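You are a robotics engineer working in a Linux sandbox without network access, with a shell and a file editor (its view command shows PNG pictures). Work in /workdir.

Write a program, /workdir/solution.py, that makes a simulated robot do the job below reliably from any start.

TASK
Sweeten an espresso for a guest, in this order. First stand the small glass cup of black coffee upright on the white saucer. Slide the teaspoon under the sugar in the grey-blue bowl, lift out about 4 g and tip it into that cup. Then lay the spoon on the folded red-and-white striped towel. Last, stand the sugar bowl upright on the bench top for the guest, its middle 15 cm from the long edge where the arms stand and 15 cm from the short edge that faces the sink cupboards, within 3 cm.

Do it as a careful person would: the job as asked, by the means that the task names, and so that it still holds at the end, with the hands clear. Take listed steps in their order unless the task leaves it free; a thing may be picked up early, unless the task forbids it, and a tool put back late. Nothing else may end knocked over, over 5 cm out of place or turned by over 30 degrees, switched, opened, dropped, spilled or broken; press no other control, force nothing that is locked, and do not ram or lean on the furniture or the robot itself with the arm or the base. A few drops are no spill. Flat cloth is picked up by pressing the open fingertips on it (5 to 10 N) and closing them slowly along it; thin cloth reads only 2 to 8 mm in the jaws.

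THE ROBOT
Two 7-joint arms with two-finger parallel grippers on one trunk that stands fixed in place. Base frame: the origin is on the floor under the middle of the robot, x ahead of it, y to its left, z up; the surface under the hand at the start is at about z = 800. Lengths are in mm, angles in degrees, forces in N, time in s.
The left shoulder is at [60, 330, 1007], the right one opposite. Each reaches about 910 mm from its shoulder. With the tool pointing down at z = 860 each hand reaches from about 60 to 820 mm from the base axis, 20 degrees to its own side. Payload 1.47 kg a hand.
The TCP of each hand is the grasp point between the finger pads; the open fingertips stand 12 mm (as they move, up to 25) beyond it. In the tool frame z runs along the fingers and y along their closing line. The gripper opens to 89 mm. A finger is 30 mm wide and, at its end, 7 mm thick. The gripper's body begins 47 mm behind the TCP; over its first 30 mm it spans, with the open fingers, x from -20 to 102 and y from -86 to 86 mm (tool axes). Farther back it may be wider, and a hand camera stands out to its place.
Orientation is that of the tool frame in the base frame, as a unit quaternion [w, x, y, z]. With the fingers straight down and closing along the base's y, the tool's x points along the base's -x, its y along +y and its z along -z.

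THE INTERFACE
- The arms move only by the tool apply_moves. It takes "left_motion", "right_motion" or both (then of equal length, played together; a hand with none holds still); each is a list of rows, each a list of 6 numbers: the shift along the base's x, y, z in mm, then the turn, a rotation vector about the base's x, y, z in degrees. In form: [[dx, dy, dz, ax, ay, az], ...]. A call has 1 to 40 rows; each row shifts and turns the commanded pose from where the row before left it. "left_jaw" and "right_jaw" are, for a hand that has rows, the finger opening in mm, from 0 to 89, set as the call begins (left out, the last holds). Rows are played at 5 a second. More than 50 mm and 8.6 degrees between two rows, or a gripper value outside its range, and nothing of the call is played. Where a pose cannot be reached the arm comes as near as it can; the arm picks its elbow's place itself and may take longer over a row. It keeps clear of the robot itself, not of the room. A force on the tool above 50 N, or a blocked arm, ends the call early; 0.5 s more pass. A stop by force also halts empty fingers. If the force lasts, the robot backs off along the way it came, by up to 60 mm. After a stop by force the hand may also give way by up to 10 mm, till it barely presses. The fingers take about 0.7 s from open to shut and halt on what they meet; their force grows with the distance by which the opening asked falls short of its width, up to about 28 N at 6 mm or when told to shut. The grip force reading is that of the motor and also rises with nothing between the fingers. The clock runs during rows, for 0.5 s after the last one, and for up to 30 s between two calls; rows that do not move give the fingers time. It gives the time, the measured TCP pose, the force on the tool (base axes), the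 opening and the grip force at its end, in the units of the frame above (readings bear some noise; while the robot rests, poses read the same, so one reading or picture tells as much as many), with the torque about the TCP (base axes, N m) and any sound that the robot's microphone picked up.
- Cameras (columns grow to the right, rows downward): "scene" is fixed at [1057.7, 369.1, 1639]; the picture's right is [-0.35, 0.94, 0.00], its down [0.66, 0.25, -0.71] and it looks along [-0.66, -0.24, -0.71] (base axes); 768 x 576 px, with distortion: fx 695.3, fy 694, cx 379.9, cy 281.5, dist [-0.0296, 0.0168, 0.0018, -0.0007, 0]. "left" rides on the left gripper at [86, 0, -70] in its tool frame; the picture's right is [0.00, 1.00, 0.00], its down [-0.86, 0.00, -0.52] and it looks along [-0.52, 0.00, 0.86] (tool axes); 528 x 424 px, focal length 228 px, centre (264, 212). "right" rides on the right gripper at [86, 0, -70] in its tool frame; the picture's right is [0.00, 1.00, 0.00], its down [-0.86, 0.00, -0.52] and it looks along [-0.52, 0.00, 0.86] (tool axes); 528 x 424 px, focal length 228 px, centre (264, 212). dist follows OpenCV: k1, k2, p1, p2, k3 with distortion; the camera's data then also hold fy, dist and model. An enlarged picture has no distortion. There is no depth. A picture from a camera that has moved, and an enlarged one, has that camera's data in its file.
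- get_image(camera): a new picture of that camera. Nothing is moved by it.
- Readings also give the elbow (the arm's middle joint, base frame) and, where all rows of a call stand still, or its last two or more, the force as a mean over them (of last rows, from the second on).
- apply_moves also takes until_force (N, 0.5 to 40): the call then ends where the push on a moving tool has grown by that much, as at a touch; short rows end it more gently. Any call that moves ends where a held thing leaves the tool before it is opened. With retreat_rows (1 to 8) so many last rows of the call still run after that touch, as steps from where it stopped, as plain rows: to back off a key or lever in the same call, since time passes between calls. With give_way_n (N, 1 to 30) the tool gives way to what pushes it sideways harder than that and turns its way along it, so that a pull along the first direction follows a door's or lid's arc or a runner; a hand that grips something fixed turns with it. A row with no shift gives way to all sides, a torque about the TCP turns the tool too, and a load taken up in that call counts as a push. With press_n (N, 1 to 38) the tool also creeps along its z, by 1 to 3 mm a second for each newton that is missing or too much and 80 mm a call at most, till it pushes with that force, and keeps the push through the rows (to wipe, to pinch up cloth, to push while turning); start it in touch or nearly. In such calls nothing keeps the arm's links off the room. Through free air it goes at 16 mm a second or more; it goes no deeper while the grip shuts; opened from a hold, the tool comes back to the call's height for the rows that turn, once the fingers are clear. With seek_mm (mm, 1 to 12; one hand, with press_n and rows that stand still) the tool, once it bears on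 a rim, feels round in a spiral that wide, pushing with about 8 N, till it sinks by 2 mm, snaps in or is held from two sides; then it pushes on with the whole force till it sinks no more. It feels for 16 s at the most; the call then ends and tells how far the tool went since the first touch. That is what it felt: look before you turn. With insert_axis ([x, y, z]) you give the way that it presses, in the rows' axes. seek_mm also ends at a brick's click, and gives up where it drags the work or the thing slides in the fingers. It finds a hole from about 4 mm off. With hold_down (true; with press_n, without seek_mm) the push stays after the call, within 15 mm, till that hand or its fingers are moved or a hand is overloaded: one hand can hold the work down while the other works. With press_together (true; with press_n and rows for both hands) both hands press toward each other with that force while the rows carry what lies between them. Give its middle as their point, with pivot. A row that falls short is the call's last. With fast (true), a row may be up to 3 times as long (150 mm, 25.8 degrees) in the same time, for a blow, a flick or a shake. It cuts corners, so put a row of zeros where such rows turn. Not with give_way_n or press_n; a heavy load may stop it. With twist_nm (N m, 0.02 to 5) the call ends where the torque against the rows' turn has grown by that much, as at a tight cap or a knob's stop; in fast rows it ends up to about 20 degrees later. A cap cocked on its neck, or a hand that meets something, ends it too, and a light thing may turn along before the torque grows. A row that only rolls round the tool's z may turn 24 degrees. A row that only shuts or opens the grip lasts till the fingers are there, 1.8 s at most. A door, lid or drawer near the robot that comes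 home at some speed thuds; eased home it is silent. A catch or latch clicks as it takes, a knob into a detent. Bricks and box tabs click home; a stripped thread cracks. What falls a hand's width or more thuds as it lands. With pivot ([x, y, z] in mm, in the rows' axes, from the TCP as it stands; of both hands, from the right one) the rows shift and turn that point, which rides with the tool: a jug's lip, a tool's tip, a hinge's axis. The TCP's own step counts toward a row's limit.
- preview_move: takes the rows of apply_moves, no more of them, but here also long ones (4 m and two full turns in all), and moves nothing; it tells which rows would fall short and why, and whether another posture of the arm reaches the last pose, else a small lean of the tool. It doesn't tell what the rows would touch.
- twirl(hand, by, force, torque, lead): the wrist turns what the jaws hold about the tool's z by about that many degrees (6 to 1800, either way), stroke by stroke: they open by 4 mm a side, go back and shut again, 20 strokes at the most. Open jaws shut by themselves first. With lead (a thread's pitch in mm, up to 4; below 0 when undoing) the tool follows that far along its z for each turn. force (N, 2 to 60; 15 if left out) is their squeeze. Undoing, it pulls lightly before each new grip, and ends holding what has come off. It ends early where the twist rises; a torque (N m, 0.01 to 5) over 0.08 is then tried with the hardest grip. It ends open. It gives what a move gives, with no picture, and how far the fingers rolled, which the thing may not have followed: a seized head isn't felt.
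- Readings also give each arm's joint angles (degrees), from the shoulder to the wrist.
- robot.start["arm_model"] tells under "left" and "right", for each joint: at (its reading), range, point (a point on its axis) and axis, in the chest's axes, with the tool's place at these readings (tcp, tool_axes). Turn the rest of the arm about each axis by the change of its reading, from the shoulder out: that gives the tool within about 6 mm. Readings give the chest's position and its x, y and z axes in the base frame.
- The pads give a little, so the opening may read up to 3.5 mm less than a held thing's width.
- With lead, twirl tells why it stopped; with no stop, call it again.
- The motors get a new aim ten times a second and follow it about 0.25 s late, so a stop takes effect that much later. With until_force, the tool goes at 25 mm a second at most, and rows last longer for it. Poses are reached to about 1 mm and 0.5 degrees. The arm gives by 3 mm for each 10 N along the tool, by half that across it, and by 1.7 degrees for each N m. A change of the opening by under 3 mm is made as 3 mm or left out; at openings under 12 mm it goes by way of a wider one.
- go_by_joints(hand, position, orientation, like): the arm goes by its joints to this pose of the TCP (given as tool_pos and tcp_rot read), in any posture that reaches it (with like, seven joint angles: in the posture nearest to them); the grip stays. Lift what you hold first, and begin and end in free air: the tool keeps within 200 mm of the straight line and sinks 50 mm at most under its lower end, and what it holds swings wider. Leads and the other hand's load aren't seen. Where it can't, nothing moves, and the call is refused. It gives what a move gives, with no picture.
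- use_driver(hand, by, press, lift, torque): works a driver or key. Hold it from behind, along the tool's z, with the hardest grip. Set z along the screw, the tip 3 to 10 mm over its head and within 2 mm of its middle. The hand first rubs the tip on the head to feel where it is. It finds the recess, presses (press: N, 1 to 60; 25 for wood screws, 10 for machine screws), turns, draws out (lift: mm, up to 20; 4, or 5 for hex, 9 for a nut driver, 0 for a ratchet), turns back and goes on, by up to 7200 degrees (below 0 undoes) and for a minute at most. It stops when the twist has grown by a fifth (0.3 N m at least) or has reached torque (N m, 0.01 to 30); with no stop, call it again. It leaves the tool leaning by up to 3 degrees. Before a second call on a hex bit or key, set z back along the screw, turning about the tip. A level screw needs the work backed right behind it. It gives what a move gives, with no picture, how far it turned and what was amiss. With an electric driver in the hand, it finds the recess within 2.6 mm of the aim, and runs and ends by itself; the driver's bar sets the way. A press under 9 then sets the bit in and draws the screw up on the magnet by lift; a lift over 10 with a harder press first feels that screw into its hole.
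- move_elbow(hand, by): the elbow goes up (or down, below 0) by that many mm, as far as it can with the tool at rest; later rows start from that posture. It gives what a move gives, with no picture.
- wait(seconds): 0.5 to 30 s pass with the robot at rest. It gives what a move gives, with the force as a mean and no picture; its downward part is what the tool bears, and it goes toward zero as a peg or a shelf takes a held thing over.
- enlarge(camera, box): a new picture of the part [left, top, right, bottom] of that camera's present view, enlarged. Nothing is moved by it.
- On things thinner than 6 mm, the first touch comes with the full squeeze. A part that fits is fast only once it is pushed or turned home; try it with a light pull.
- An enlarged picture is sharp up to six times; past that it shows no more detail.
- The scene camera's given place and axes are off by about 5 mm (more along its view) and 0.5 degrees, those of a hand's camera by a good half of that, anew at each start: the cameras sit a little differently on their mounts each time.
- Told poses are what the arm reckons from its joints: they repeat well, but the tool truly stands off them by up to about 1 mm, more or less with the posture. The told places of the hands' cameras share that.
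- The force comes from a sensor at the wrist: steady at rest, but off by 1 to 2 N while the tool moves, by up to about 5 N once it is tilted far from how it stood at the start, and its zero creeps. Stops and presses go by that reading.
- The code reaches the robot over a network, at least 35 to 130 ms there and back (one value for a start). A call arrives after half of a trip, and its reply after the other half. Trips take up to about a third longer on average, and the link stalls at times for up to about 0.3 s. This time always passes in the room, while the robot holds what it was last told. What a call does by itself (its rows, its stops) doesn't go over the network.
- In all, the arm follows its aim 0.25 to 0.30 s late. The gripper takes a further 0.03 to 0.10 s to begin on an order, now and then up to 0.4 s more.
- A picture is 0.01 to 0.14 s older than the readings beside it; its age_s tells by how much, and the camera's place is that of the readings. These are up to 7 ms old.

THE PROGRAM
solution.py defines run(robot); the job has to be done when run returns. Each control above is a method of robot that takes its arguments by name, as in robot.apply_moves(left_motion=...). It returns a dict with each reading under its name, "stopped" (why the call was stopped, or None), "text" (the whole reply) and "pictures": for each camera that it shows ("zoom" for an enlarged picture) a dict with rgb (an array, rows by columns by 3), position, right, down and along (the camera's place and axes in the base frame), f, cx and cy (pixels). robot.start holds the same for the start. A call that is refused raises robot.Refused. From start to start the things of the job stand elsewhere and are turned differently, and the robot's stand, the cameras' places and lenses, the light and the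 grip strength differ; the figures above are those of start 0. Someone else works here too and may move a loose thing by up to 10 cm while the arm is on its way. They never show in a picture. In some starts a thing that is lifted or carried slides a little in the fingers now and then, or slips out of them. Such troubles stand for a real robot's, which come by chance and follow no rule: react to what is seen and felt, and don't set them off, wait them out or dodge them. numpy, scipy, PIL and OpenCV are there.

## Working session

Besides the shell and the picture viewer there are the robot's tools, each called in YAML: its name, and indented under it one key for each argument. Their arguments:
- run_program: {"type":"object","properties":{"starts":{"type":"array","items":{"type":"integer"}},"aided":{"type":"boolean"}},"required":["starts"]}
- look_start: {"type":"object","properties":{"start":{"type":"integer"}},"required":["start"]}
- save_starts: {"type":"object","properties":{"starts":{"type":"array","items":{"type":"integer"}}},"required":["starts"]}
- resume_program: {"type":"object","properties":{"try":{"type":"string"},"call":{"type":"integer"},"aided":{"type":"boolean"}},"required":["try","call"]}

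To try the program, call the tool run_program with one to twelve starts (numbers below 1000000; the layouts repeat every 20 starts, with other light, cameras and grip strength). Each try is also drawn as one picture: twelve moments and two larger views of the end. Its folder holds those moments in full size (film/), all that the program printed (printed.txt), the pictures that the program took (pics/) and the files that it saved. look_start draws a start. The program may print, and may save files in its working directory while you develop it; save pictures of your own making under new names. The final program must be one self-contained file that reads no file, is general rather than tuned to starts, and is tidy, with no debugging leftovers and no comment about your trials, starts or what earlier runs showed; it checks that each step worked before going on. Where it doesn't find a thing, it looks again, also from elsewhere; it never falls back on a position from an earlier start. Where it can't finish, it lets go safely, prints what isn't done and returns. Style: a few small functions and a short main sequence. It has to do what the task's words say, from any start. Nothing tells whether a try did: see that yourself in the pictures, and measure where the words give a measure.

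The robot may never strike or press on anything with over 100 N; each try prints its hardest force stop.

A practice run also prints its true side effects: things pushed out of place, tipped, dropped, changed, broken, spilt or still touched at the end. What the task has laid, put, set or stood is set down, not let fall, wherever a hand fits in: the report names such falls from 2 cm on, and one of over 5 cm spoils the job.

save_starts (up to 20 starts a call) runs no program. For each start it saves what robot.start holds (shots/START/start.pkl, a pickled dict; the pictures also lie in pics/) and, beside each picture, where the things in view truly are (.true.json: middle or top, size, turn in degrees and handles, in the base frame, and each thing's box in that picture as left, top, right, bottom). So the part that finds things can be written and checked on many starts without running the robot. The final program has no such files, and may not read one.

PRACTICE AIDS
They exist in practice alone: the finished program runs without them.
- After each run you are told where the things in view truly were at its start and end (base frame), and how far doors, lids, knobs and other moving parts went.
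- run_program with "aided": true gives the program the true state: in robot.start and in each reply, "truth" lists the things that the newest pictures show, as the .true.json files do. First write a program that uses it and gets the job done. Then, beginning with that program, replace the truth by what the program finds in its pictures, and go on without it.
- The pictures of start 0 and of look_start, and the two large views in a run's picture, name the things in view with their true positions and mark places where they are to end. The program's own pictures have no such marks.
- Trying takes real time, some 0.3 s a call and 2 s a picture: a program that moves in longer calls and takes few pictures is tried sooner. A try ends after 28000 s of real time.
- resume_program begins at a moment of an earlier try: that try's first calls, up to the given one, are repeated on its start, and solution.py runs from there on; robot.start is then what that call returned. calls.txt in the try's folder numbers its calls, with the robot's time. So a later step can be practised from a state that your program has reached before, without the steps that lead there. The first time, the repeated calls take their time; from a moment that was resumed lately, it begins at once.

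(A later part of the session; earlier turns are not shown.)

```bash
cd /workdir && cat src/job.py
```

```text
# ---------------------------------------------------------------- the job

# Poses of the hand, in the frame of the thing that it holds.
CUP_GRIP = shift(-3, 0, 50) @ tool(35)
PICK_GRIP = shift(0, 0, 25.5) @ tool()
SCOOP_GRIP = shift(*HANDLE_END) @ tool(65) @ shift(z=-10)
RIM_GRIP = shift(0, -44, 54) @ tool()

FACE_DOWN = place((0, 0), 15.6, 0, 4.6) @ turn("x", 180)  # how the spoon rests when it is turned over
TIP = shift(70, 0, 10)
RAISED, STEEP = 5.5, 17  # pitch of a spoon that lies face down, and of one that is propped on something
GRAMS = 4.0

# Viewpoints to search from, one after the other.
VIEWS = {
    "corner of the bench": [((600, -290), 0, 0), ((520, -380), 10, 40), ((640, -200), 0, 0, 1220)],
    "saucer": [((540, 280),), ((600, 120),), ((540, 460),), ((440, 200),)],
    "cup": [((640, 320),), ((640, 160),), ((620, 480),), ((480, 250),)],
    "sugar bowl": [((470, -130),), ((470, -290),), ((560, 0),)],
    "spoon": [((470, -290),), ((620, -150),), ((420, -140),), ((600, -380),), ((480, 80),)],
    "towel": [((620, -140),), ((580, -320),), ((580, 0),)],
}
PARKED = {"left": (480, 360), "right": (500, -400)}

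# Arm postures, as joint angles.
RESTING = {"left": [20, -33, -34, 136, 7, 58, -62], "right": [13, -31, -31, 136, 7, 52, -53]}
REACHING_ACROSS = [95, 30, -60, 98, 58, 42, -53]
ROLLED_OVER = [95, 30, -60, 98, 58, 42, 127]
SCOOPING = [41, -13, -19, 124, 28, 59, -80]
WATCHING = [45, -44, -17, 147, -20, 66, -142]


class Job:
    """What is known so far: places as poses in the base frame, the held spoon as a pose in the left hand."""

    def __init__(self, robot):
        readings = dict(robot.start)
        self.left, self.right = Arm(robot, "left", readings), Arm(robot, "right", readings)
        self.goal = self.cup = self.bowl = self.spoon = None
        self.sugar = "in the bowl"


def viewpoint(arm, xy, lean=28.0, heading=None, z=1150.0):
    """The hand's pose that has its camera over a place; at a lean of 31 degrees it looks straight down."""
    heading = arm.outward(np.array(xy), 165) if heading is None else heading
    return place(xy, z, heading) @ tool(lean) @ np.linalg.inv(CAMERA)


def park(arm):
    with suppress(Trouble):
        arm.swing(viewpoint(arm, PARKED[arm.side]), jaw=89)
    arm.go_by_joints(viewpoint(arm, PARKED[arm.side]), RESTING[arm.side])


def search(arm, thing, see):
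    for view in VIEWS[thing]:
        arm.swing(viewpoint(arm, *view), jaw=89)
        found = see(arm)
        if found is not None:
            return found
    raise Trouble(f"the {thing} was not found")


def apart(one, other):
    return np.linalg.norm(one[:2, 3] - other[:2, 3])


def short_of(goal, start, distance):
    """The start, moved level toward the goal till it is no farther from it than this."""
    return shift(*(goal[:2, 3] - start[:2, 3]) * max(0, 1 - distance / (apart(goal, start) + 1e-9))) @ start


def come_down(arm, thing, see, target, grasp, heights, along_fingers=False, **options):
    """Closes in on a thing, looking at every height, and starts over if it has been moved."""
    level = 0
    for _ in range(5 * len(heights)):
        away = -grasp(target)[:3, 2] if along_fingers else np.array([0, 0, 1])
        pose = shift(*heights[level] * away) @ grasp(target)
        if level == 0:
            arm.swing(pose, **options)
        else:
            arm.move(pose, speed=80, until_force=8)
        seen = see(arm, target)
        if seen is not None and within(grasp(target), grasp(seen), *((30, 25) if level == 0 else (6, 10))):
            level += 1
        elif seen is not None or level > 0:
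            arm.move(shift(*(heights[0] - heights[level]) * away) @ arm.aim, speed=80)
            level = 0
        else:
            break
        target = target if seen is None else seen
        if level == len(heights):
            return target
    raise Trouble(f"the {thing} was lost from sight")


def survey(job):
    """Calibrates the hands' cameras and finds the guest's place from the bench's corner."""
    for arm in (job.left, job.right):
        arm.camera_error = arm.camera_error + see_fingers(arm)
    corner = search(job.right, "corner of the bench", see_corner)
    job.left.corner = job.right.corner = corner[:2, 3]
    job.goal = apply(corner, (150, 150, 0))[:2]


def cup_grasp(arm, cup):
    """Leans the hand away from the machines, with its closing line clear of the handle and its wrist bent."""
    headings = arm.reach(cup[:2, 3]) + np.r_[-60:-21, 22:61]
    off_handle = np.abs(wrap(2 * (headings - bearing(cup[:2, 0])))) / 2
    cost = np.abs(headings - heading_of(arm.aim)) + 20 * np.maximum(off_handle - 30, 0)
    return place(cup[:2, 3], cup[2, 3], headings[np.argmin(cost)]) @ CUP_GRIP


def carry_cup(arm, cup, saucer):
    """Takes the cup low over the bench and, if it still hangs clear of the rim, on to just over the saucer's well."""
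    side = np.sign(heading_of(arm.aim) - arm.reach(arm.aim[:2, 3]))

    def over(foot):
        xy = foot[:2, 3]
        return place(xy, BENCH + SAUCER_WELL, arm.reach(xy) + side * max(38, arm.room(xy, 140))) @ CUP_GRIP

    beside = over(short_of(saucer, cup, 120))
    arm.rise(30, speed=40)
    arm.swing(shift(z=24) @ beside, speed=50, spin=25)
    arm.taken_at = shift(z=-SAUCER_WELL) @ beside
    held = see_held_cup(arm, arm.pose @ np.linalg.inv(CUP_GRIP))
    if held is None or held[2, 3] < BENCH + SAUCER_RIM + 4:
        raise Trouble("the cup has slid in the left hand")
    saucer = come_down(arm, "saucer", see_saucer, saucer, over, (24,), speed=50, spin=25)
    arm.move(shift(z=24) @ over(saucer), speed=40)
    return saucer


def seat_cup(job):
    """The left hand stands the cup on the saucer."""
    arm = job.left
    saucer, cup = search(arm, "saucer", see_saucer), search(arm, "cup", see_cup)
    cup = come_down(arm, "cup", see_cup, cup, lambda cup: cup_grasp(arm, cup), (138, 58, 0), jaw=82)
    arm.take("cup", 50, 59)
    saucer = carry_cup(arm, cup, saucer)
    arm.touch_down(48, force=4)
    arm.release(82)
    arm.rise(118, speed=100)
    job.cup, saucer = see_cup(arm, shift(z=SAUCER_WELL) @ saucer), see_saucer(arm, saucer)
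    if job.cup is None or saucer is None or apart(job.cup, saucer) > 10:
        raise Trouble("the cup does not stand in the middle of the saucer")
    park(arm)


def settled(spoon):
    """The spoon's pose, taken as level unless it is propped up steeply."""
    level = place(spoon[:2, 3], apply(spoon, SCOOP_FOOT)[2], bearing(spoon[:2, 0]))
    return spoon if pitch_of(spoon) > STEEP else level


def leaning(job, spoon):
    """How far, and from which bearing, the hand must lean to keep its body off a bowl or cup close to the spoon."""
    for vessel in (job.bowl, job.cup):
        ahead, aside, _ = apply(np.linalg.inv(spoon), vessel[:3, 3])
        overlap = 55 - np.hypot(max(ahead - 110, -45 - ahead, 0), max(abs(aside) - 86, 0))
        if overlap > 4 and pitch_of(spoon) <= STEEP:
            return min(0.7 * overlap, 28), bearing(vessel[:2, 3] - spoon[:2, 3])
    return 0, 0


def spoon_grasp(job, spoon):
    """The right hand's pose with its fingers across the spoon's neck."""
    spoon, reach = settled(spoon), job.right.reach(spoon[:2, 3])
    heading = reach + np.clip(wrap(bearing(spoon[:2, 0]) - reach), -170, 170)
    lean, vessel = leaning(job, spoon)
    leant = place(spoon[:2, 3], spoon[2, 3], vessel, -lean)
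    return leant @ place((0, 0), 0, heading - vessel, pitch_of(spoon)) @ PICK_GRIP


def pick_spoon(job, spoon):
    """The right hand takes the spoon to the place that is free for the bowl; tells whether it lay face down.

    On the bare bench a raised handle means face down, so a spoon that lay awkwardly is put there and taken anew."""
    arm = job.right
    for _ in range(3):
        spoon = come_down(arm, "spoon", see_spoon, spoon, lambda spoon: spoon_grasp(job, spoon), (130, 45, 22),
                          along_fingers=True, jaw=22)
        pitch, spoon = pitch_of(spoon), settled(spoon)
        lean, _ = leaning(job, spoon)
        arm.move(shift(z=22) @ spoon_grasp(job, spoon), jaw=15 if lean else 22)
        arm.follow([shift(z=-25 if pitch > STEEP else -45) @ arm.aim], speed=12, until_force=3 + 0.2 * lean)
        arm.rise(0.5 - 0.1 * lean)
        arm.take("spoon", 3.5, 9)
        free = place(job.goal, BENCH, bearing(spoon[:2, 0]) + arm.reach(job.goal) - arm.reach(spoon[:2, 3]))
        landing = free @ np.linalg.inv(spoon) @ arm.aim
        arm.rise(135 if spoon[1, 3] > job.bowl[1, 3] - 90 else 22, speed=60)
        arm.move(shift(z=arm.aim[2, 3] - landing[2, 3]) @ landing, speed=100)
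        arm.taken_at = landing
        if not lean and (abs(pitch) < RAISED or (pitch < STEEP and apart(spoon, free) < 30)):
            return pitch > RAISED
        put_back(arm)
        arm.rise(130, speed=100)
        spoon = free
    raise Trouble("the spoon could not be taken squarely")


def meeting(job, height=38, pitch=28):
    """The spoon's pose where it changes hands."""
    return place(job.goal, BENCH + height, -65, pitch)


def standing_by(job):
    return shift(0, -100, 100) @ meeting(job) @ PICK_GRIP @ shift(z=-40)


def pass_left(job, grasp):
    """The left hand takes the end of the spoon that the right holds out, and the right stands back."""
    left, right = job.left, job.right
    right.make_sure()
    left.move(grasp, speed=60)
    left.take("spoon", 6, 11)
    left.taken_at, job.spoon = meeting(job, 14, 15) @ SCOOP_GRIP, np.linalg.inv(SCOOP_GRIP)
    right.release(24)
    right.move(right.aim @ shift(z=-40), standing_by(job))


def pass_right(job):
    """The right hand takes the neck of the spoon that the left holds out, and the left lets go."""
    left, right, grasp = job.left, job.right, meeting(job) @ shift(z=-6) @ PICK_GRIP
    left.move(meeting(job) @ np.linalg.inv(job.spoon))
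    right.move(grasp @ shift(z=-40))
    right.move(grasp, speed=40)
    right.take("spoon", 4.5, 9)
    right.taken_at = meeting(job, 0, 0) @ PICK_GRIP
    left.release(24)


def sits_well(job, millimetres, degrees):
    """Whether the left hand has the handle by its edges, and as it was meant to within these limits."""
    return job.left.read("width") > 6 and within(job.spoon, np.linalg.inv(SCOOP_GRIP), millimetres, degrees)


def hand_over(job, face_down):
    """Gives the spoon to the left hand, which comes rolled over if it is face down, and regrips it if it is askew."""
    left, right = job.left, job.right
    meet = meeting(job, 100, 65) if face_down else meeting(job)
    grasp = meet @ (FACE_DOWN if face_down else np.eye(4)) @ SCOOP_GRIP
    right.swing(meeting(job, 22, 0) @ PICK_GRIP)
    right.taken_at = meeting(job, 0, 0) @ PICK_GRIP
    right.move(meet @ PICK_GRIP)
    left.go_by_joints(shift(0, 60, 100) @ grasp @ shift(z=-70), ROLLED_OVER if face_down else REACHING_ACROSS)
    left.move(grasp @ shift(z=-70), jaw=24)
    pass_left(job, grasp)
    if face_down:
        left.move(*[grasp @ turn("z", roll) for roll in (60, 120, 180)])
        left.move(meeting(job, 60) @ SCOOP_GRIP, speed=80)
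    check_spoon(job, empty=True)
    if not sits_well(job, 22, 13):
        log('REGRIP')
        pass_right(job)
        pass_left(job, meeting(job) @ SCOOP_GRIP)
        check_spoon(job, empty=True)
    if not sits_well(job, 22, 24):
        raise Trouble("the spoon sits askew in the left hand")


def check_spoon(job, empty=False):
    """Measures how the spoon sits in the left hand; tells whether there is sugar on it."""
    hand = job.left.pose
    spoon, covered = see_held_spoon(job.left, hand @ (np.linalg.inv(SCOOP_GRIP) if empty else job.spoon), empty)
    if spoon is None:
        raise Trouble("the spoon is not seen in the left hand")
    job.spoon = np.linalg.inv(hand) @ spoon
    return covered > 0.48


def spoon_at(job, frame, ahead, height, pitch, aside=0.0, roll=0.0):
    """The left hand's pose that has the spoon's tip at a place in a vessel's frame."""
    tip = frame @ place((ahead, aside), height, 0, pitch) @ turn("x", roll)
    return tip @ np.linalg.inv(job.spoon @ TIP)


def lead_spoon(job, frame, way, **options):
    job.left.move(*[spoon_at(job, frame, *step) for step in way], **options)


def scoop(job, rim, lift_pitch):
    """Feels for the bowl's bottom, slides the spoon along it and lifts it out at a pitch that limits the heap."""
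    arm = job.left
    lead_spoon(job, rim, [(-14, 5, 60), (-18, -12, 64), (-12, -38, 63)], speed=50, spin=25)
    arm.touch_down(24, force=1.2, speed=4)
    bottom = (arm.pose @ job.spoon @ TIP)[2, 3] - rim[2, 3]
    log('bottom', bottom)
    way = [(-8, bottom + 2, 61), (5, bottom + 1.5, 53), (18, bottom + 1.5, 46), (28, bottom + 3.5, 41),
           (31, bottom + 8, max(lift_pitch, 38)), (29, -25, lift_pitch), (26, -8, lift_pitch), (22, 0, 14)]
    lead_spoon(job, rim, way, speed=20, spin=15)


def weigh(job, rim):
    """Shows the spoonful side-on to the right hand's camera, against the bowl's dark wall."""
    readings = []
    for height in (3, -4):
        lead_spoon(job, rim, [(22, height, 12, -10, -15)], speed=20, spin=15, rest=2)
        spoon, grams = see_heap(job.right, job.left.pose @ job.spoon)
        if spoon is None:
            return None
        job.spoon = np.linalg.inv(job.left.pose) @ spoon
        readings.append(grams)
    return np.mean(readings)


def trim(job, rim):
    """Tilts the spoon a little more each time while its heap is too big; returns the grams that are left."""
    grams = weigh(job, rim)
    for pitch in (37.5, 39.5, 41.5, 43.5):
        log('GRAMS', grams)
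        if grams is None or grams < GRAMS + 0.5:
            break
        lead_spoon(job, rim, [(22, -4, 14), (24, -8, pitch)], speed=20, spin=15, rest=1)
        lead_spoon(job, rim, [(22, 0, 14)], speed=20, spin=15)
        grams = weigh(job, rim)
    return grams


def rim_of(bowl):
    return place(bowl[:2, 3], bowl[2, 3] + BOWL_HEIGHT, -90)


def tip_back(job):
    lead_spoon(job, rim_of(job.bowl), [(8, -10, 30), (0, -20, 75), (-20, 30, 65)], speed=40, spin=25)
    job.sugar = "in the bowl"


def fill_spoon(job):
    """Scoops, and tips back and scoops again with a flatter lift, until the spoonful looks like 4 g."""
    left, right = job.left, job.right
    for tried, lift_pitch in enumerate((34.5, 32, 31, 30, 30)):
        above = spoon_at(job, rim_of(job.bowl), -20, 60, 35)
        left.swing(above, speed=100, spin=25)
        if tried == 0:
            left.go_by_joints(above, SCOOPING)
        bowl = see_bowl(left, job.bowl)
        if bowl is None:
            raise Trouble("the sugar bowl was lost from sight")
        job.bowl, rim = bowl, rim_of(bowl)
        eye = shift(-192, 0, 73) @ place(rim[:2, 3], rim[2, 3], 180) @ tool(-12) @ np.linalg.inv(CAMERA)
        if tried == 0:
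            right.go_by_joints(shift(0, -170, 80) @ eye, WATCHING, jaw=89)
        right.move(eye)
        scoop(job, rim, lift_pitch)
        grams = trim(job, rim)
        if grams is not None and abs(grams - GRAMS) < 0.5 + 0.1 * tried and sits_well(job, 40, 30):
            log('ACCEPTED', grams)
            lead_spoon(job, rim, [(20, 5, 10), (20, 35, 0)], speed=30, spin=15)
            job.sugar = "on the spoon"
            right.move(shift(0, -170, 80) @ eye)
            return
        tip_back(job)
        if grams is None or not sits_well(job, 28, 30):
            raise Trouble("the spoon has shifted in the left hand")
    raise Trouble("no spoonful came near enough to 4 g")


def pour(job):
    """Turns the spoon over its tip inside the cup's mouth, and checks that it was full before and is empty after."""
    arm = job.left
    for _ in range(4):
        mouth = place(job.cup[:2, 3], BENCH + SAUCER_WELL + CUP_HEIGHT, arm.outward(job.cup[:2, 3], 344))
        lead_spoon(job, mouth, [(14, 65, 0)], speed=70, spin=15)
        cup = see_cup(arm, place(job.cup[:2, 3], BENCH + SAUCER_WELL))
        if cup is None:
            raise Trouble("the cup was lost from sight")
        moved, job.cup = apart(cup, job.cup), cup
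        if moved < 10:
            break
    if not check_spoon(job):
        job.sugar = "in the bowl"
        raise Trouble("there is no sugar on the spoon")
    mouth[:2, 3] = job.cup[:2, 3]
    lead_spoon(job, mouth, [(14, 20, 0), (12, 9, 15), (9, -1, 30), (7, -9, 45), (5, -13, 60), (2, -13, 82)],
               speed=30, spin=15, rest=3)
    job.sugar = "in the cup"
    lead_spoon(job, mouth, [(2, 20, 70), (8, 65, 30), (14, 65, 0)], speed=60, spin=30)
    if check_spoon(job):
        job.sugar = "on the spoon"
        raise Trouble("sugar is left on the spoon")


def sweeten(job):
    """The right hand fetches the spoon for the left, which fills it and tips it into the cup."""
    if job.sugar == "in the cup":
        return
    if not job.left.holding():
        job.sugar, job.bowl = "in the bowl", search(job.right, "sugar bowl", see_bowl)
        hand_over(job, face_down=pick_spoon(job, search(job.right, "spoon", see_spoon)))
        job.left.rise(70, speed=60)
        fill_spoon(job)
    pour(job)


def bring_back(job):
    """The left hand brings the empty spoon to just over the place where it changes hands."""
    arm, home = job.left, meeting(job, 48) @ np.linalg.inv(job.spoon)
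    if not within(arm.aim, home, 80, 45):
        arm.follow([shift(z=max(0, BENCH + 200 - (arm.aim @ job.spoon @ TIP)[2, 3])) @ arm.aim], speed=80)
        arm.go_by_joints(shift(z=170) @ home, REACHING_ACROSS)
    arm.move(home, speed=80)


def hand_back(job):
    """Gives the spoon back to the right hand."""
    left, right = job.left, job.right
    park(right)
    bring_back(job)
    right.swing(standing_by(job), jaw=24)
    check_spoon(job, empty=True)
    pass_right(job)
    left.move(left.aim @ shift(z=-70), shift(0, 60, 100) @ left.aim @ shift(z=-70))
    park(left)
    right.move(meeting(job, 22, 0) @ PICK_GRIP)


def lay_spoon(job):
    """The right hand lays the spoon face up on the towel."""
    arm = job.right
    towel = search(arm, "towel", see_towel)
    if not job.left.holding():
        spoon = search(arm, "spoon", see_spoon)
        if apart(spoon, towel) < 50:
            return
        if pick_spoon(job, spoon):
            hand_over(job, face_down=True)
    if job.left.holding():
        hand_back(job)
    heading = arm.reach(towel[:2, 3])

    def over(towel):
        short = np.clip(np.linalg.norm(towel[:2, 3] - SHOULDER["right"]) - 695, 0, 45)
        return place(towel[:2, 3] - short * unit(heading), towel[2, 3] + 1, heading, -7) @ PICK_GRIP

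    arm.swing(place(job.goal + (30, 0), BENCH + 44, heading, -7) @ PICK_GRIP, speed=100)
    towel = come_down(arm, "towel", see_towel, towel, over, (27,), speed=100)
    arm.move(shift(z=27) @ over(towel), speed=60)
    arm.touch_down(40, force=3)
    arm.release(22)
    laid = place(arm.pose[:2, 3], towel[2, 3], heading)
    arm.rise(30, speed=80)
    arm.move(shift(*-25 * unit(heading), 60) @ arm.aim)
    spoon, towel = see_spoon(arm, laid), see_towel(arm)
    if spoon is None or towel is None or apart(spoon, towel) > 55:
        raise Trouble("the spoon does not lie on the towel")


def serve_bowl(job):
    """The right hand carries the bowl by its rim, clear of the box under it, to the guest's place."""
    arm, goal = job.right, place(job.goal, BENCH)

    def pinch(bowl):
        return place(bowl[:2, 3], bowl[2, 3], 90) @ RIM_GRIP

    bowl = come_down(arm, "sugar bowl", see_bowl, search(arm, "sugar bowl", see_bowl), pinch, (110, 40, 0), jaw=30)
    arm.take("sugar bowl", 4, 11)
    arm.rise(25, speed=40)
    arm.move(*[shift(z=25) @ pinch(foot) for foot in (short_of(goal, bowl, 85), goal)], speed=80)
    arm.touch_down(45, force=5)
    arm.release(30)
    arm.rise(110, speed=80)
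    bowl = see_bowl(arm, goal)
    if bowl is None or apart(bowl, goal) > 15:
        raise Trouble("the sugar bowl does not stand in its place")


def put_back(arm):
    """Sets what the hand holds down where it was taken."""
    home = arm.taken_at
    top = max(arm.aim[2, 3], home[2, 3] + 25)
    with suppress(Trouble):
        arm.rise(top - arm.aim[2, 3], speed=60)
        arm.swing(shift(z=top - home[2, 3]) @ home, speed=80, spin=25)
        arm.move(shift(z=25) @ home, speed=60)
    if arm.holding():
        arm.touch_down(arm.aim[2, 3] - home[2, 3] + 25, force=4)
    arm.release(min(89, arm.read("width") + 16))


def withdraw(job, arm):
    """Leaves a hand empty and out of the other's way."""
    if arm is job.left and arm.holding() == "spoon":
        with suppress(Trouble):
            if job.sugar == "on the spoon":
                lead_spoon(job, rim_of(job.bowl), [(20, 50, 0), (20, 5, 10)], speed=60, spin=15)
                tip_back(job)
            bring_back(job)
    if arm.holding():
        put_back(arm)
    else:
        arm.release(min(89, arm.read("width") + 12))
    if arm.aim[2, 3] < 1010:
        arm.follow([arm.aim @ shift(z=-50)], speed=80)
        arm.follow([shift(z=max(0, 1010 - arm.aim[2, 3])) @ arm.aim], speed=100)
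    park(arm)


def recover(job):
    """Parks both hands, an empty one first, for another attempt; a spoonful of sugar stays where it is."""
    for arm in sorted((job.left, job.right), key=lambda arm: bool(arm.holding())):
        if not (arm is job.left and arm.holding() and job.sugar == "on the spoon"):
            withdraw(job, arm)


def attempt(job, step, tries):
    for _ in range(tries):
        try:
            log('STEP', step.__name__)
            return step(job)
        except Trouble as trouble:
            print(f"{trouble}.".capitalize())
            log('TROUBLE', trouble)
            recover(job)
    raise Trouble("every attempt failed")


STEPS = [
    (survey, 2, "find the bench's corner"),
    (seat_cup, 5, "stand the cup on the saucer"),
    (sweeten, 12, "tip the sugar into the cup"),
    (lay_spoon, 9, "lay the spoon on the towel"),
    (serve_bowl, 5, "stand the sugar bowl in its place"),
]


def run(robot):
    job = Job(robot)
    for index, (step, tries, _) in enumerate(STEPS):
        try:
            attempt(job, step, tries)
        except (Trouble, robot.Refused) as trouble:
            for arm in (job.right, job.left):
                with suppress(Trouble, robot.Refused):
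                    withdraw(job, arm)
            print(f"Stopped: {trouble}. Not done:", "; ".join(words for _, _, words in STEPS[index:]))
            return
    print("The job is done.")
```

```bash
cd /workdir && cat src/see.py
```

```text
# ---------------------------------------------------------------- the things and their shapes

BOX_HEIGHT, BOWL_HEIGHT, TOWEL_HEIGHT, SAUCER_WELL, SAUCER_RIM, CUP_HEIGHT = 54, 58, 16, 6, 19, 76
SUGAR_DENSITY = 0.00137  # grams per cubic millimetre of the heap's side area times the scoop's half width

FINGER = np.r_[edge((-14.3, 44.5, -22.5), (-14.3, 44.5, 5.5), 6), edge((-11.3, 44.5, 9.5), (11.7, 44.5, 9.5), 6),
               edge((15.7, 46.5, 9.5), (15.7, 50.5, 9.5), 3), edge((15.7, 51.5, 7.5), (15.7, 51.5, -4.5), 3)]
CUP = [ring(26.3, 75.5), ring(22.5, 28)]
CUP_HANDLE = [edge((32, -3.2, 62), (50, -3.2, 62), 6), edge((32, 3.2, 62), (50, 3.2, 62), 6),
              edge((50, -2.5, 60), (50, 2.5, 60), 2)]
SAUCER = [ring(75, SAUCER_RIM, 40)]
BOWL = [np.r_[ring(47, BOWL_HEIGHT), ring(44.3, BOWL_HEIGHT)]]
SPOON_EDGE = np.array([(-70, 1.5, 2), (-66, 4.2, 1.5), (-55, 4.4, 1.5), (-43, 4, 2.5), (-31, 3.5, 4), (-19, 3, 5.5),
                       (-7, 2.5, 8), (5, 2.1, 10.5), (14, 1.8, 12.5), (22, 1.9, 12.5), (24, 3, 12), (26, 6.5, 11),
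                       (30, 10.3, 9.5), (35, 12.8, 8.3), (40, 14, 7.5), (45, 14.4, 7.2), (50, 14, 7.2), (55, 12.7, 7.6),
                       (60, 10.7, 8.2), (65, 7.7, 9), (69, 3.8, 9.8), (70, 0, 10)])
HANDLE, NECK, SCOOP = (mirrored(line(*part)) for part in (SPOON_EDGE[:10], SPOON_EDGE[6:10], SPOON_EDGE[10:]))
SPOON = [mirrored(np.r_[line((-70, 0, 2), *SPOON_EDGE[:2]), edge(*SPOON_EDGE[1:3], 2)]),
         *(mirrored(line(*part)) for part in (SPOON_EDGE[2:10], SPOON_EDGE[10:16], SPOON_EDGE[15:]))]
SCOOP_INSIDE = mirrored(np.r_[SPOON_EDGE[13:20] * (1, 0.2, 1), SPOON_EDGE[13:20] * (1, 0.6, 1)])
UNDERSIDE = np.array([(23, 0, 9), (26, 0, 6), (30, 0, 3.5), (35, 0, 1.5), (40, 0, 0.4), (45, 0, 0), (50, 0, 0.2),
                      (55, 0, 1), (60, 0, 2.7), (65, 0, 5.4), (68, 0, 8)])
SPOON_SIDE = [np.r_[line((4, 0, 10), (11, 0, 11.4), (17, 0, 11.8), (21, 0, 10.8)),
                    line((4, 0, 12), (11, 0, 13.4), (17, 0, 13.8), (22, 0, 13))],
              line(*UNDERSIDE[:6]), line(*UNDERSIDE[5:])]
BELLY = np.r_[UNDERSIDE[4:10] + (0, 0, 1.3), UNDERSIDE[5:9] + (0, 0, 2.6)]
OFF_BELLY = np.r_[UNDERSIDE[4:10] - (0, 0, 1.5), [(71, 0, 3), (72, 0, 6)]]
HANDLE_END, SCOOP_MIDDLE, SCOOP_FOOT = np.array([(-52, 0, 1.5), (47, 0, 8), (47, 0, 0)])


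def ramp(values, low, high):
    return np.clip((values - low) / (high - low), 0, 1)


def grow(mask, pixels):
    return cv2.dilate(np.float32(mask), np.ones((2 * pixels + 1,) * 2))


def tones(picture):
    """The logarithms of red, green and blue, relative to the picture's prevailing colour."""
    logs = smooth(np.log(picture["rgb"] + 10.0), 0.8)
    return np.moveaxis(logs - np.median(logs[:260].reshape(-1, 3), 0), 2, 0)


def stripes(picture):
    red, green, blue = tones(picture)
    return (red - green - 1.5 * np.abs(green - blue) > 0.3) * grow(blue > -0.15, 4)


def busy(picture):
    green = tones(picture)[1]
    return ramp(smooth(np.abs(green - smooth(green, 2)), 1.0), 0.02, 0.08)


def see_fingers(arm):
    """How far the open fingers seem shifted, which tells how the camera sits on its mount."""
    picture, fingers = arm.picture(), [FINGER, FINGER * (1, -1, 1)]
    marks = [(ramp(tones(picture)[1], -0.3, -0.7), mirrored(FINGER) * (0.8, 1, 1) - (0, 0, 3))]
    pose = fit(picture, fingers, arm.pose, grid(span(9, 1.5), span(9, 1.5), span(9, 1.5)), 0.5, marks)
    return np.zeros(3) if pose is None else apply(np.linalg.inv(arm.pose), pose[:3, 3])


def see_corner(arm):
    """The bench's corner between the long edge at the arms and the short edge on their right."""
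    picture = arm.picture()
    red, green, blue = tones(picture)
    step = smooth(red - 2 * blue, 2) - smooth(red - 2 * blue, 10)
    top = ramp(red - blue, 0.25, 0.1) * ramp(green, -0.7, -0.4) * ramp(step, 0.02, -0.02)
    floor = ramp(step, 0, 0.04)
    short, long = edge((0, 0, 0), (240, 0, 0), 16), edge((0, 0, 0), (0, 240, 0), 16)
    marks = [(top, short + (0, 9, 0)), (floor, short - (0, 9, 0)), (top, long + (9, 0, 0)), (floor, long - (9, 0, 0))]
    return next(scan(picture, arm.serves, [short, long], 5, 0.15, marks, heading=(-2, 0, 2)), None)


def locate(arm, near, roughly, closely):
    """Measures a thing where it is expected or, if it is not there, wherever it shows in the camera's view."""
    found = None if near is None else closely(near)
    if found is None:
        found = next((pose for pose in map(closely, roughly(arm.picture())) if pose is not None), None)
    return found


def see_cup(arm, near=None):
    """The cup's foot, with the x axis along its handle; seen aslant past the spoon, only its rim is clear."""
    def roughly(picture):
        dark = ramp(tones(picture)[1], -0.2, -0.7)
        return scan(picture, arm.serves, CUP, 3, 0.08, [(dark, ring(12, 28, 10)), (1 - dark, ring(33, CUP_HEIGHT, 12))])

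    def closely(near):
        picture = arm.close_up(apply(near, (0, 0, 60)), 62)
        cup = fit(picture, CUP[:1], near, NEARBY, 0.5) if arm.holding() else fit(picture, CUP, near, NEARBY, 0.3)
        turned = None if cup is None else fit(picture, CUP_HANDLE, cup, grid(heading=span(180, 2)), 0.3)
        return cup if turned is None else turned

    return locate(arm, near, roughly, closely)


def see_held_cup(arm, guess):
    """The foot of the cup in the hand, which may have slid away from the guess."""
    steps = grid(span(9, 1.5), span(3, 1.5), np.arange(-36, 15, 1.5))
    return fit(arm.close_up(apply(guess, (0, 0, 60)), 62), CUP, guess, steps, 0.3)


def see_saucer(arm, near=None):
    def roughly(picture):
        white = ramp(tones(picture)[2], -0.3, 0.2) * (1 - grow(stripes(picture), 3))
        return scan(picture, arm.serves, SAUCER, 3, 0.22, [(white, ring(65, 15, 20))])

    def closely(near):
        return fit(arm.close_up(apply(near, (0, 0, 20)), 105), SAUCER, near, NEARBY, 0.38)

    return locate(arm, near, roughly, closely)


def see_bowl(arm, near=None):
    """The sugar bowl's foot, on the box or on the bench."""
    def roughly(picture):
        red, _, blue = tones(picture)
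        marks = [(ramp(blue - red, 0.05, 0.25), ring(44.5, BOWL_HEIGHT, 12))]
        return scan(picture, arm.serves, BOWL, 3, 0.15, marks, z=(0, BOX_HEIGHT))

    def closely(near):
        return fit(arm.close_up(apply(near, (0, 0, BOWL_HEIGHT)), 75), BOWL, near, NEARBY, 0.3)

    return locate(arm, near, roughly, closely)


def spoon_shades(picture):
    """Where the picture is grey, where it glints like steel, and where it shows bare bench or towel."""
    red, green, blue = tones(picture)
    striped, pixels = stripes(picture), picture["f"] / (picture["position"][2] - BENCH)
    contrast = np.sqrt(smooth((green - smooth(green, 6 * pixels)) ** 2, 3 * pixels))
    grey = ramp(np.abs(smooth(red - blue, 1.5)), 0.5, 0.3) * (1 - grow(striped, 2))
    bare = ramp(green, -0.6, -0.3) * ramp(contrast, 0.15, 0.05) * ramp(np.abs(red - blue), 0.3, 0.15)
    return grey, grey * ramp(contrast, 0.05, 0.25), np.maximum(bare, 0.5 * grow(striped, 6))


def see_spoon(arm, near=None):
    """The spoon with its scoop on the bench or the towel; the x axis points to its tip and dips if the handle is up."""
    def roughly(picture):
        grey, glint, bare = spoon_shades(picture)
        lit = ramp(smooth(tones(picture)[1], 3), -1.0, -0.7)
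        marks = [(lit * glint, half) for half in np.split(SCOOP_INSIDE, 2)]
        marks += [(busy(picture) * glint, SCOOP_INSIDE), (busy(picture) * lit * grey, SPOON_EDGE[2:10] * (1, 0, 1)),
                  (bare, mirrored(SPOON_EDGE[1::2] + (0, 16, 0)))]
        return scan(picture, arm.serves, [HANDLE[::2], SCOOP[::2]], 5, 0.01, marks, 0.1, heading=range(0, 360, 10))

    def closely(near):
        picture, foot = arm.close_up(apply(near, (0, 0, 8)), 100), apply(near, SCOOP_FOOT)
        on_towel = sample(smooth(stripes(picture), 30), project(picture, foot)) > 0.05
        frame = place(foot, BENCH + TOWEL_HEIGHT * on_towel, bearing(near[:2, 0]))
        end_hidden = np.linalg.norm(arm.pose[:3, 3] - near[:3, 3]) < 100
        pitches = pitch_of(near) + span(6, 2) if end_hidden else range(-8, 48, 2)
        steps = grid(span(15, 2.5), span(15, 2.5), 0, span(15, 3), pitches)
        past_end = 1 - 0.5 * busy(picture), grid((-75, -78, -81), span(4, 4), 2)[:, :3] - SCOOP_FOOT
        pose = fit(picture, [part - SCOOP_FOOT for part in SPOON], frame, steps, 0.32, [past_end], 0.1)
        if pose is None:
            return None
        hollow = project(picture, apply(pose, SCOOP_INSIDE - SCOOP_FOOT))
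        shades = spoon_shades(picture)[1], ramp(smooth(tones(picture)[1], 1.5), 0.0, -0.25)
        log('   shades', [sample(shade, hollow).mean().round(2) for shade in shades], 'pitch', round(pitch_of(pose), 1))
        like_steel = np.prod([sample(shade, hollow).mean() for shade in shades]) > 0.36
        return pose @ shift(*-SCOOP_FOOT) if like_steel else None

    return locate(arm, near, roughly, closely)


def see_towel(arm, _near=None):
    """The middle of the rectangle that the towel's red stripes span."""
    picture = arm.picture()
    points = on_plane(picture, cv2.medianBlur(stripes(picture), 3), BENCH + TOWEL_HEIGHT)
    if len(points) < 300:
        return None
    middle = np.median(points, 0)
    for _ in range(4):
        middle, size, _ = cv2.minAreaRect(np.float32(points[np.linalg.norm(points - middle, axis=1) < 115]))
    log('   towel size', size)
    return place(middle, BENCH + TOWEL_HEIGHT) if 115 < min(size) and max(size) < 185 else None


def see_held_spoon(arm, guess, empty):
    """The spoon that is held by its handle's end, and the share of its scoop that sugar covers.

    A heap blurs the scoop's outline, so slide and roll are only sought widely for a spoon known to be empty."""
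    picture = arm.close_up(apply(guess, (34, 0, 10)), 38)
    slide, roll = (span(10, 2.5), span(24, 8)) if empty else (0, span(4, 4))
    steps = grid(slide, span(3, 1.5), pitch=span(16, 1), roll=roll)
    pose = fit(picture, [NECK - HANDLE_END, SCOOP - HANDLE_END], guess @ shift(*HANDLE_END), steps, 0.25, faint=0.1)
    if pose is None:
        return None, None
    spoon = pose @ shift(*-HANDLE_END)
    return spoon, sample(smooth(busy(picture), 4), project(picture, apply(spoon, SCOOP_INSIDE))).mean()


def heap_grams(picture, spoon):
    """The sugar's weight, from the faceted white patch over the scoop and the scoop's width under it."""
    along = np.arange(26, 76, 0.25)
    pixels = project(picture, apply(spoon, grid(along, 0, np.arange(7.5, 22, 0.25))[:, :3]))
    shades = sample(smooth(picture["rgb"][..., 0], 0.8), pixels).reshape(len(along), -1) + 10
    facets = smooth(np.abs(np.gradient(smooth(np.log(shades), 0.7))).min(0), 4)
    wall, sugar = np.percentile(shades, (25, 98))
    white = np.uint8(shades > max(0.7 * wall + 0.3 * sugar, 1.3 * wall))
    white = cv2.morphologyEx(white, cv2.MORPH_CLOSE, np.ones((9, 9))) & (facets > 0.45 * np.percentile(facets, 95))
    _, patches = cv2.connectedComponents(white)
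    heap = patches == 1 + np.bincount(patches.ravel(), minlength=2)[1:].argmax()
    return SUGAR_DENSITY * heap.sum(1) @ np.interp(along, *SPOON_EDGE[11:, :2].T) / 16


def see_heap(arm, guess):
    """The spoon as seen from its side, found by its smooth belly that is less blue than the bowl, and its grams."""
    picture = arm.close_up(apply(guess, SCOOP_MIDDLE), 30)
    red, green, blue = tones(picture)
    warmth, roughness = smooth(red - blue, 1.5), smooth(np.abs(green - smooth(green, 2)), 2)
    belly = ramp(warmth / max(np.percentile(warmth[:240, 100:430], 95), 0.1), 0.55, 0.85) * ramp(roughness, 0.1, 0.05)
    marks = [(belly, BELLY - SCOOP_MIDDLE), (1 - belly, OFF_BELLY - SCOOP_MIDDLE)]
    outlines = [part - SCOOP_MIDDLE for part in SPOON_SIDE]
    steps = grid(x=span(21, 1.5), z=span(21, 1.5), pitch=span(12, 3))
    pose = fit(picture, outlines, guess @ shift(*SCOOP_MIDDLE), steps, 0.28, marks, 0.05)
    if pose is None:
        return None, None
    spoon = pose @ shift(*-SCOOP_MIDDLE)
    return spoon, heap_grams(picture, spoon)
```

```bash
cd /workdir && cat src/arm.py src/fit.py
```

```text
"""Sweetens an espresso: cup onto the saucer, a spoon of sugar into it, spoon onto the towel, bowl to the guest."""
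from contextlib import suppress

import cv2
import numpy as np
from scipy.spatial.transform import Rotation

BENCH = 800.0
SHOULDER = {"left": np.array([60.0, 330.0]), "right": np.array([60.0, -330.0])}


class Trouble(Exception):
    """A step that could not be completed."""


# ---------------------------------------------------------------- poses

def shift(x=0.0, y=0.0, z=0.0):
    pose = np.eye(4)
    pose[:3, 3] = x, y, z
    return pose


def turn(axis, degrees):
    pose = np.eye(4)
    pose[:3, :3] = Rotation.from_euler(axis, degrees, degrees=True).as_matrix()
    return pose


def place(xy, z, heading=0.0, pitch=0.0):
    """A frame at (xy, z) whose x axis has this heading and dips by pitch."""
    return shift(xy[0], xy[1], z) @ turn("z", heading) @ turn("y", pitch)


def tool(lean=0.0):
    """Fingers down, camera ahead, the hand leaning back by so many degrees."""
    return turn("y", -lean) @ turn("x", 180)


def apply(pose, points):
    return np.asarray(points, float) @ pose[:3, :3].T + pose[:3, 3]


def wrap(degrees):
    return (degrees + 180) % 360 - 180


def bearing(vector):
    return np.degrees(np.arctan2(vector[1], vector[0]))


def unit(heading):
    return np.array([np.cos(np.radians(heading)), np.sin(np.radians(heading))])


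def heading_of(pose):
    """Heading of a tool pose: where its camera side faces, from its closing line."""
    return wrap(bearing(pose[:2, 1]) + 90)


def pitch_of(pose):
    return -np.degrees(np.arcsin(pose[2, 0]))


def difference(start, end):
    spin = Rotation.from_matrix(end[:3, :3] @ start[:3, :3].T).as_rotvec(degrees=True)
    return np.r_[end[:3, 3] - start[:3, 3], spin]


def within(start, end, millimetres, degrees):
    step = difference(start, end)
    return np.linalg.norm(step[:3]) < millimetres and np.linalg.norm(step[3:]) < degrees


def advance(pose, step):
    out = pose.copy()
    out[:3, 3] += step[:3]
    out[:3, :3] = Rotation.from_rotvec(step[3:], degrees=True).as_matrix() @ pose[:3, :3]
    return out


# ---------------------------------------------------------------- arms

CAMERA = shift(86, 0, -70)


class Arm:
    def __init__(self, robot, side, readings):
        self.robot, self.side, self.readings = robot, side, readings
        self.aim = self.pose
        self.load = self.taken_at = None
        self.camera_error = np.zeros(3)
        self.corner = np.full(2, -np.inf)

    def read(self, name):
        return self.readings[f"{self.side}_{name}"]

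    @property
    def pose(self):
        w, x, y, z = self.read("tcp_rot")
        pose = shift(*self.read("tool_pos"))
        pose[:3, :3] = Rotation.from_quat([x, y, z, w]).as_matrix()
        return pose

    def holding(self):
        """What is in the hand, if it has not slipped out."""
        if self.read("width") < 1.5 or f"{self.side} hand): the held thing left" in str(self.readings.get("stopped")):
            self.load = None
        return self.load

    def make_sure(self):
        load = self.load
        if load and not self.holding():
            raise Trouble(f"the {load} slipped out of the {self.side} hand")

    def play(self, rows, jaw=None, **options):
        """Plays rows; returns why they were stopped, or None."""
        if jaw is not None:
            options[f"{self.side}_jaw"] = float(jaw)
        for first in range(0, len(rows), 40):
            options[f"{self.side}_motion"] = np.asarray(rows[first:first + 40], float).tolist()
            self.readings.update(self.robot.apply_moves(**options))
            if self.readings["stopped"]:
                break
        return self.readings["stopped"]

    def follow(self, poses, speed=200.0, spin=40.0, rest=0, **options):
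        """Goes through the poses at mm/s and degrees/s; returns why it stopped, or None."""
        rows, at = [], self.aim
        for pose in poses:
            step = difference(at, pose)
            seconds = max(np.linalg.norm(step[:3]) / speed, np.linalg.norm(step[3:]) / spin)
            count = max(1, int(np.ceil(5 * seconds - 0.05)))
            rows += [step / count] * count
            at = pose
        stopped = self.play(rows + [np.zeros(6)] * rest, **options)
        arrived = not stopped and within(at, self.pose, 2.5, 1.5)
        self.aim = advance(at, 0.4 * difference(at, self.pose)) if arrived else self.pose
        self.make_sure()
        return stopped

    def move(self, *poses, **options):
        """Goes through free air and makes sure of arriving."""
        if self.follow(poses, **options) or not within(poses[-1], self.pose, 6, 4):
            raise Trouble(f"the {self.side} hand did not get where it was sent")

    def rise(self, height, **options):
        self.move(shift(z=height) @ self.aim, **options)

    def touch_down(self, depth, force, speed=10.0):
        """Goes straight down until it meets something."""
        if not self.follow([shift(z=-depth) @ self.aim], speed=speed, until_force=force):
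            raise Trouble(f"the {self.side} hand met nothing on its way down")

    def swing(self, goal, **options):
        """Goes to a pose far off, turning the way round that the wrist's last joint allows."""
        start = self.aim
        here, there = self.reach(start[:2, 3]), self.reach(goal[:2, 3])
        joint = self.read("joint angles")[6] * (1 if self.side == "left" else -1)
        wound = joint + wrap(heading_of(start) - here - joint)
        sweep = 0.0 if within(start, goal, 30, 20) else wrap(heading_of(goal) - there) + there - wound - here
        rest = difference(start, turn("z", -sweep) @ goal)
        way = []
        for part in np.linspace(0, 1, int(abs(sweep) / 30) + 2)[1:]:
            pose = turn("z", sweep * part) @ advance(start, rest * part)
            pose[:3, 3] = start[:3, 3] + part * (goal[:3, 3] - start[:3, 3])
            way.append(pose)
        self.move(*way, **options)

    def go_by_joints(self, goal, posture, **options):
        """Goes through wide free air into a known posture, whatever turns the joints have gathered."""
        x, y, z, w = Rotation.from_matrix(goal[:3, :3]).as_quat()
        try:
            self.readings.update(self.robot.go_by_joints(hand=self.side, position=goal[:3, 3].tolist(),
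                                                         orientation=[w, x, y, z], like=posture))
        except self.robot.Refused as refusal:
            raise Trouble(f"the {self.side} arm could not change its posture") from refusal
        self.aim = self.pose
        self.make_sure()
        self.move(goal, **options)

    def take(self, thing, narrowest, widest):
        """Shuts the fingers on a thing of known width."""
        self.play([np.zeros(6)] * 2, jaw=0)
        if not narrowest < self.read("width") < widest:
            raise Trouble(f"the {self.side} hand did not get the {thing}")
        self.load, self.taken_at = thing, self.aim

    def release(self, opening):
        self.load = None
        self.play([np.zeros(6)] * 2, jaw=opening)

    def reach(self, xy):
        """The bearing of a place from the shoulder."""
        return bearing(xy - SHOULDER[self.side])

    def serves(self, places):
        """Which places are on the bench and within reach."""
        return (places > self.corner).all(1) & (np.linalg.norm(places - SHOULDER[self.side], axis=1) < 810)

    def room(self, xy, overhang):
        """How far a hand at xy must turn aside for its wrist, so far behind, to have room beside the shoulder."""
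        far = np.linalg.norm(xy - SHOULDER[self.side])
        return np.degrees(np.arccos(np.clip((far ** 2 + overhang ** 2 - 340 ** 2) / (2 * far * overhang), -1, 1)))

    def outward(self, xy, overhang):
        """A heading at xy that keeps the wrist on the arm's own side."""
        return self.reach(xy) + self.room(xy, overhang) * (1 if self.side == "right" else -1)

    def corrected(self, picture):
        position = picture["position"] - self.pose[:3, :3] @ self.camera_error
        return {**picture, "position": position, "along": np.asarray(picture["along"])}

    def picture(self):
        return self.corrected(self.robot.get_image(camera=self.side)["pictures"][self.side])

    def close_up(self, point, radius):
        """An enlarged picture of what lies within radius of a point."""
        ray = apply(np.linalg.inv(self.pose @ CAMERA @ turn("y", -31)), point)
        size, scale = np.array([528.0, 424.0]), 228.0 / max(ray[2], 1.0)
        half = np.clip(scale * radius / size[1], 1 / 12, 0.5) * size
        middle = np.clip(size / 2 + scale * np.array([ray[1], -ray[0]]), half, size - half)
        box = [int(round(edge)) for edge in np.r_[middle - half, middle + half]]
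        return self.corrected(self.robot.enlarge(camera=self.side, box=box)["pictures"]["zoom"])


# ---------------------------------------------------------------- fitting outlines to pictures

def axes(picture):
    return np.array([picture["right"], picture["down"], picture["along"]])


def project(picture, points):
    """Pixel places, as column + 1j * row, of points in the base frame."""
    ray = (points - picture["position"]) @ axes(picture).T
    scale = picture["f"] / np.maximum(ray[..., 2], 1)
    return (ray[..., 0] + 1j * ray[..., 1]) * scale + picture["cx"] + 1j * picture["cy"]


def on_plane(picture, mask, z):
    """Where the marked pixels lie, if they are at this height."""
    rays = np.c_[columns + 0.5 - picture["cx"], rows + 0.5 - picture["cy"], np.full(len(rows), picture["f"])]
    rays = rays @ axes(picture)
    return (picture["position"] + rays * (z - picture["position"][2]) / rays[:, 2:])[:, :2]


def sample(image, pixels):
    """The image's values at these pixels, zero outside it."""
    padded = np.pad(image, 1)
    return padded[np.clip(pixels.imag + 1, 0, image.shape[0] + 1).astype(int),
                  np.clip(pixels.real + 1, 0, image.shape[1] + 1).astype(int)]


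def smooth(image, sigma):
    return cv2.GaussianBlur(np.float32(image), (0, 0), sigma)


def edge_field(picture, sigma, faint):
    """For each pixel the doubled direction of the edge there, of length 1 where it is clear."""
    image = smooth(np.log(picture["rgb"] + 25.0), 0.7)
    across, down = cv2.Sobel(image, -1, 1, 0), cv2.Sobel(image, -1, 0, 1)
    xx, yy, xy = (smooth(product.sum(2), sigma) for product in (across ** 2, down ** 2, across * down))
    power = xx + yy
    crest = cv2.dilate(power, np.ones((int(2 * sigma) * 2 + 1,) * 2))
    return (yy - xx - 2j * xy) / (np.sqrt(power * crest) + 6 * np.percentile(power, 25) + faint)


def line(*points):
    """The straight pieces between successive points."""
    points = np.array(points, float)
    return np.stack([points[:-1], points[1:]], 1)


def edge(start, end, count):
    return line(*np.linspace(start, end, count + 1))


def mirrored(points):
    return np.r_[points, points * (1, -1, 1)]


def ring(radius, height, count=28):
    return line(*[(*radius * unit(angle), height) for angle in np.linspace(0, 360, count + 1)])


def posed(frame, steps, points):
    """The points under each step (x, y, z, heading, pitch, roll) from a frame."""
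    spins = frame[:3, :3] @ Rotation.from_euler("ZYX", steps[:, 3:], degrees=True).as_matrix()
    return points @ spins.transpose(0, 2, 1) + apply(frame, steps[:, :3])[:, None]


def grid(x=0, y=0, z=0, heading=0, pitch=0, roll=0):
    return np.stack(np.meshgrid(x, y, z, heading, pitch, roll), -1).reshape(-1, 6).astype(float)


def span(half, step):
    return np.arange(-half, half + step / 2, step)


NEARBY = grid(span(24, 1.5), span(24, 1.5))


def rate(picture, field, outlines, marks, frame, steps):
    """For every step, from 0 to 1: how well all outlines lie on edges and all marks on their shades."""
    scores = []
    for some in np.array_split(steps, len(steps) // 4000 + 1):
        score = 1.0
        for outline in outlines:
            ends = project(picture, posed(frame, some, outline.reshape(-1, 3)))
            along = np.conj(ends[:, 1::2] - ends[:, ::2]) ** 2
            match = sample(field, (ends[:, 1::2] + ends[:, ::2]) / 2) * along / (np.abs(along) + 1e-9)
            score = score * np.maximum(match.real.mean(1), 0.01) ** (1 / len(outlines))
        for shade, points in marks:
            score = score * sample(shade, project(picture, posed(frame, some, points.reshape(-1, 3)))).mean(1)
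        scores.append(score)
    return np.concatenate(scores)


def blur_for(picture, frame, millimetres):
    return max(1.2, 0.4 * millimetres * picture["f"] / np.linalg.norm(frame[:3, 3] - picture["position"]))


def fit(picture, outlines, frame, steps, least, marks=(), faint=0.01):
    """Refines a grid of steps from a frame to the pose where the outlines fit best; None if it rates under least."""
    spread = np.array([values[1] - values[0] if len(values) > 2 else 0 for values in map(np.unique, steps.T)])
    chance = np.random.default_rng(0)
    for sigma in np.geomspace(blur_for(picture, frame, spread[:2].max()), 1.0, 5):
        scores = rate(picture, edge_field(picture, sigma, faint), outlines, marks, frame, steps)
        best = steps[np.argsort(-scores)[:60]]
        spread = spread * 0.55
        steps = np.r_[best, np.repeat(best, 25, 0) + chance.normal(size=(25 * len(best), 6)) * spread]
    x, y, z, heading, pitch, roll = best[0]
    log('   fit', round(scores.max(), 2), 'of', least, best[0])
    return frame @ place((x, y), z, heading, pitch) @ turn("x", roll) if scores.max() > least else None


def scan(picture, allowed, outlines, spacing, least, marks, faint=0.01, **others):
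    """Yields the likeliest places of outlines on the allowed part of the bench, from a grid so many mm apart."""
    frame = place(picture["position"], BENCH)
    reach = 1.3 * (picture["position"][2] - BENCH)
    steps = grid(span(reach, spacing), span(reach, spacing), **others)
    points = apply(frame, steps[:, :3])
    steps = steps[sample(np.ones(picture["rgb"].shape[:2], bool), project(picture, points)) & allowed(points[:, :2])]
    if len(steps) == 0:
        return
    scores = rate(picture, edge_field(picture, blur_for(picture, frame, spacing), faint), outlines, marks, frame, steps)
    for _ in range(3):
        around = np.linalg.norm(steps[:, :2] - steps[scores.argmax(), :2], axis=1) < 45
        scores[around] = 0
        found = fit(picture, outlines, frame, steps[around], least, marks, faint)
        if found is not None:
            yield found
```

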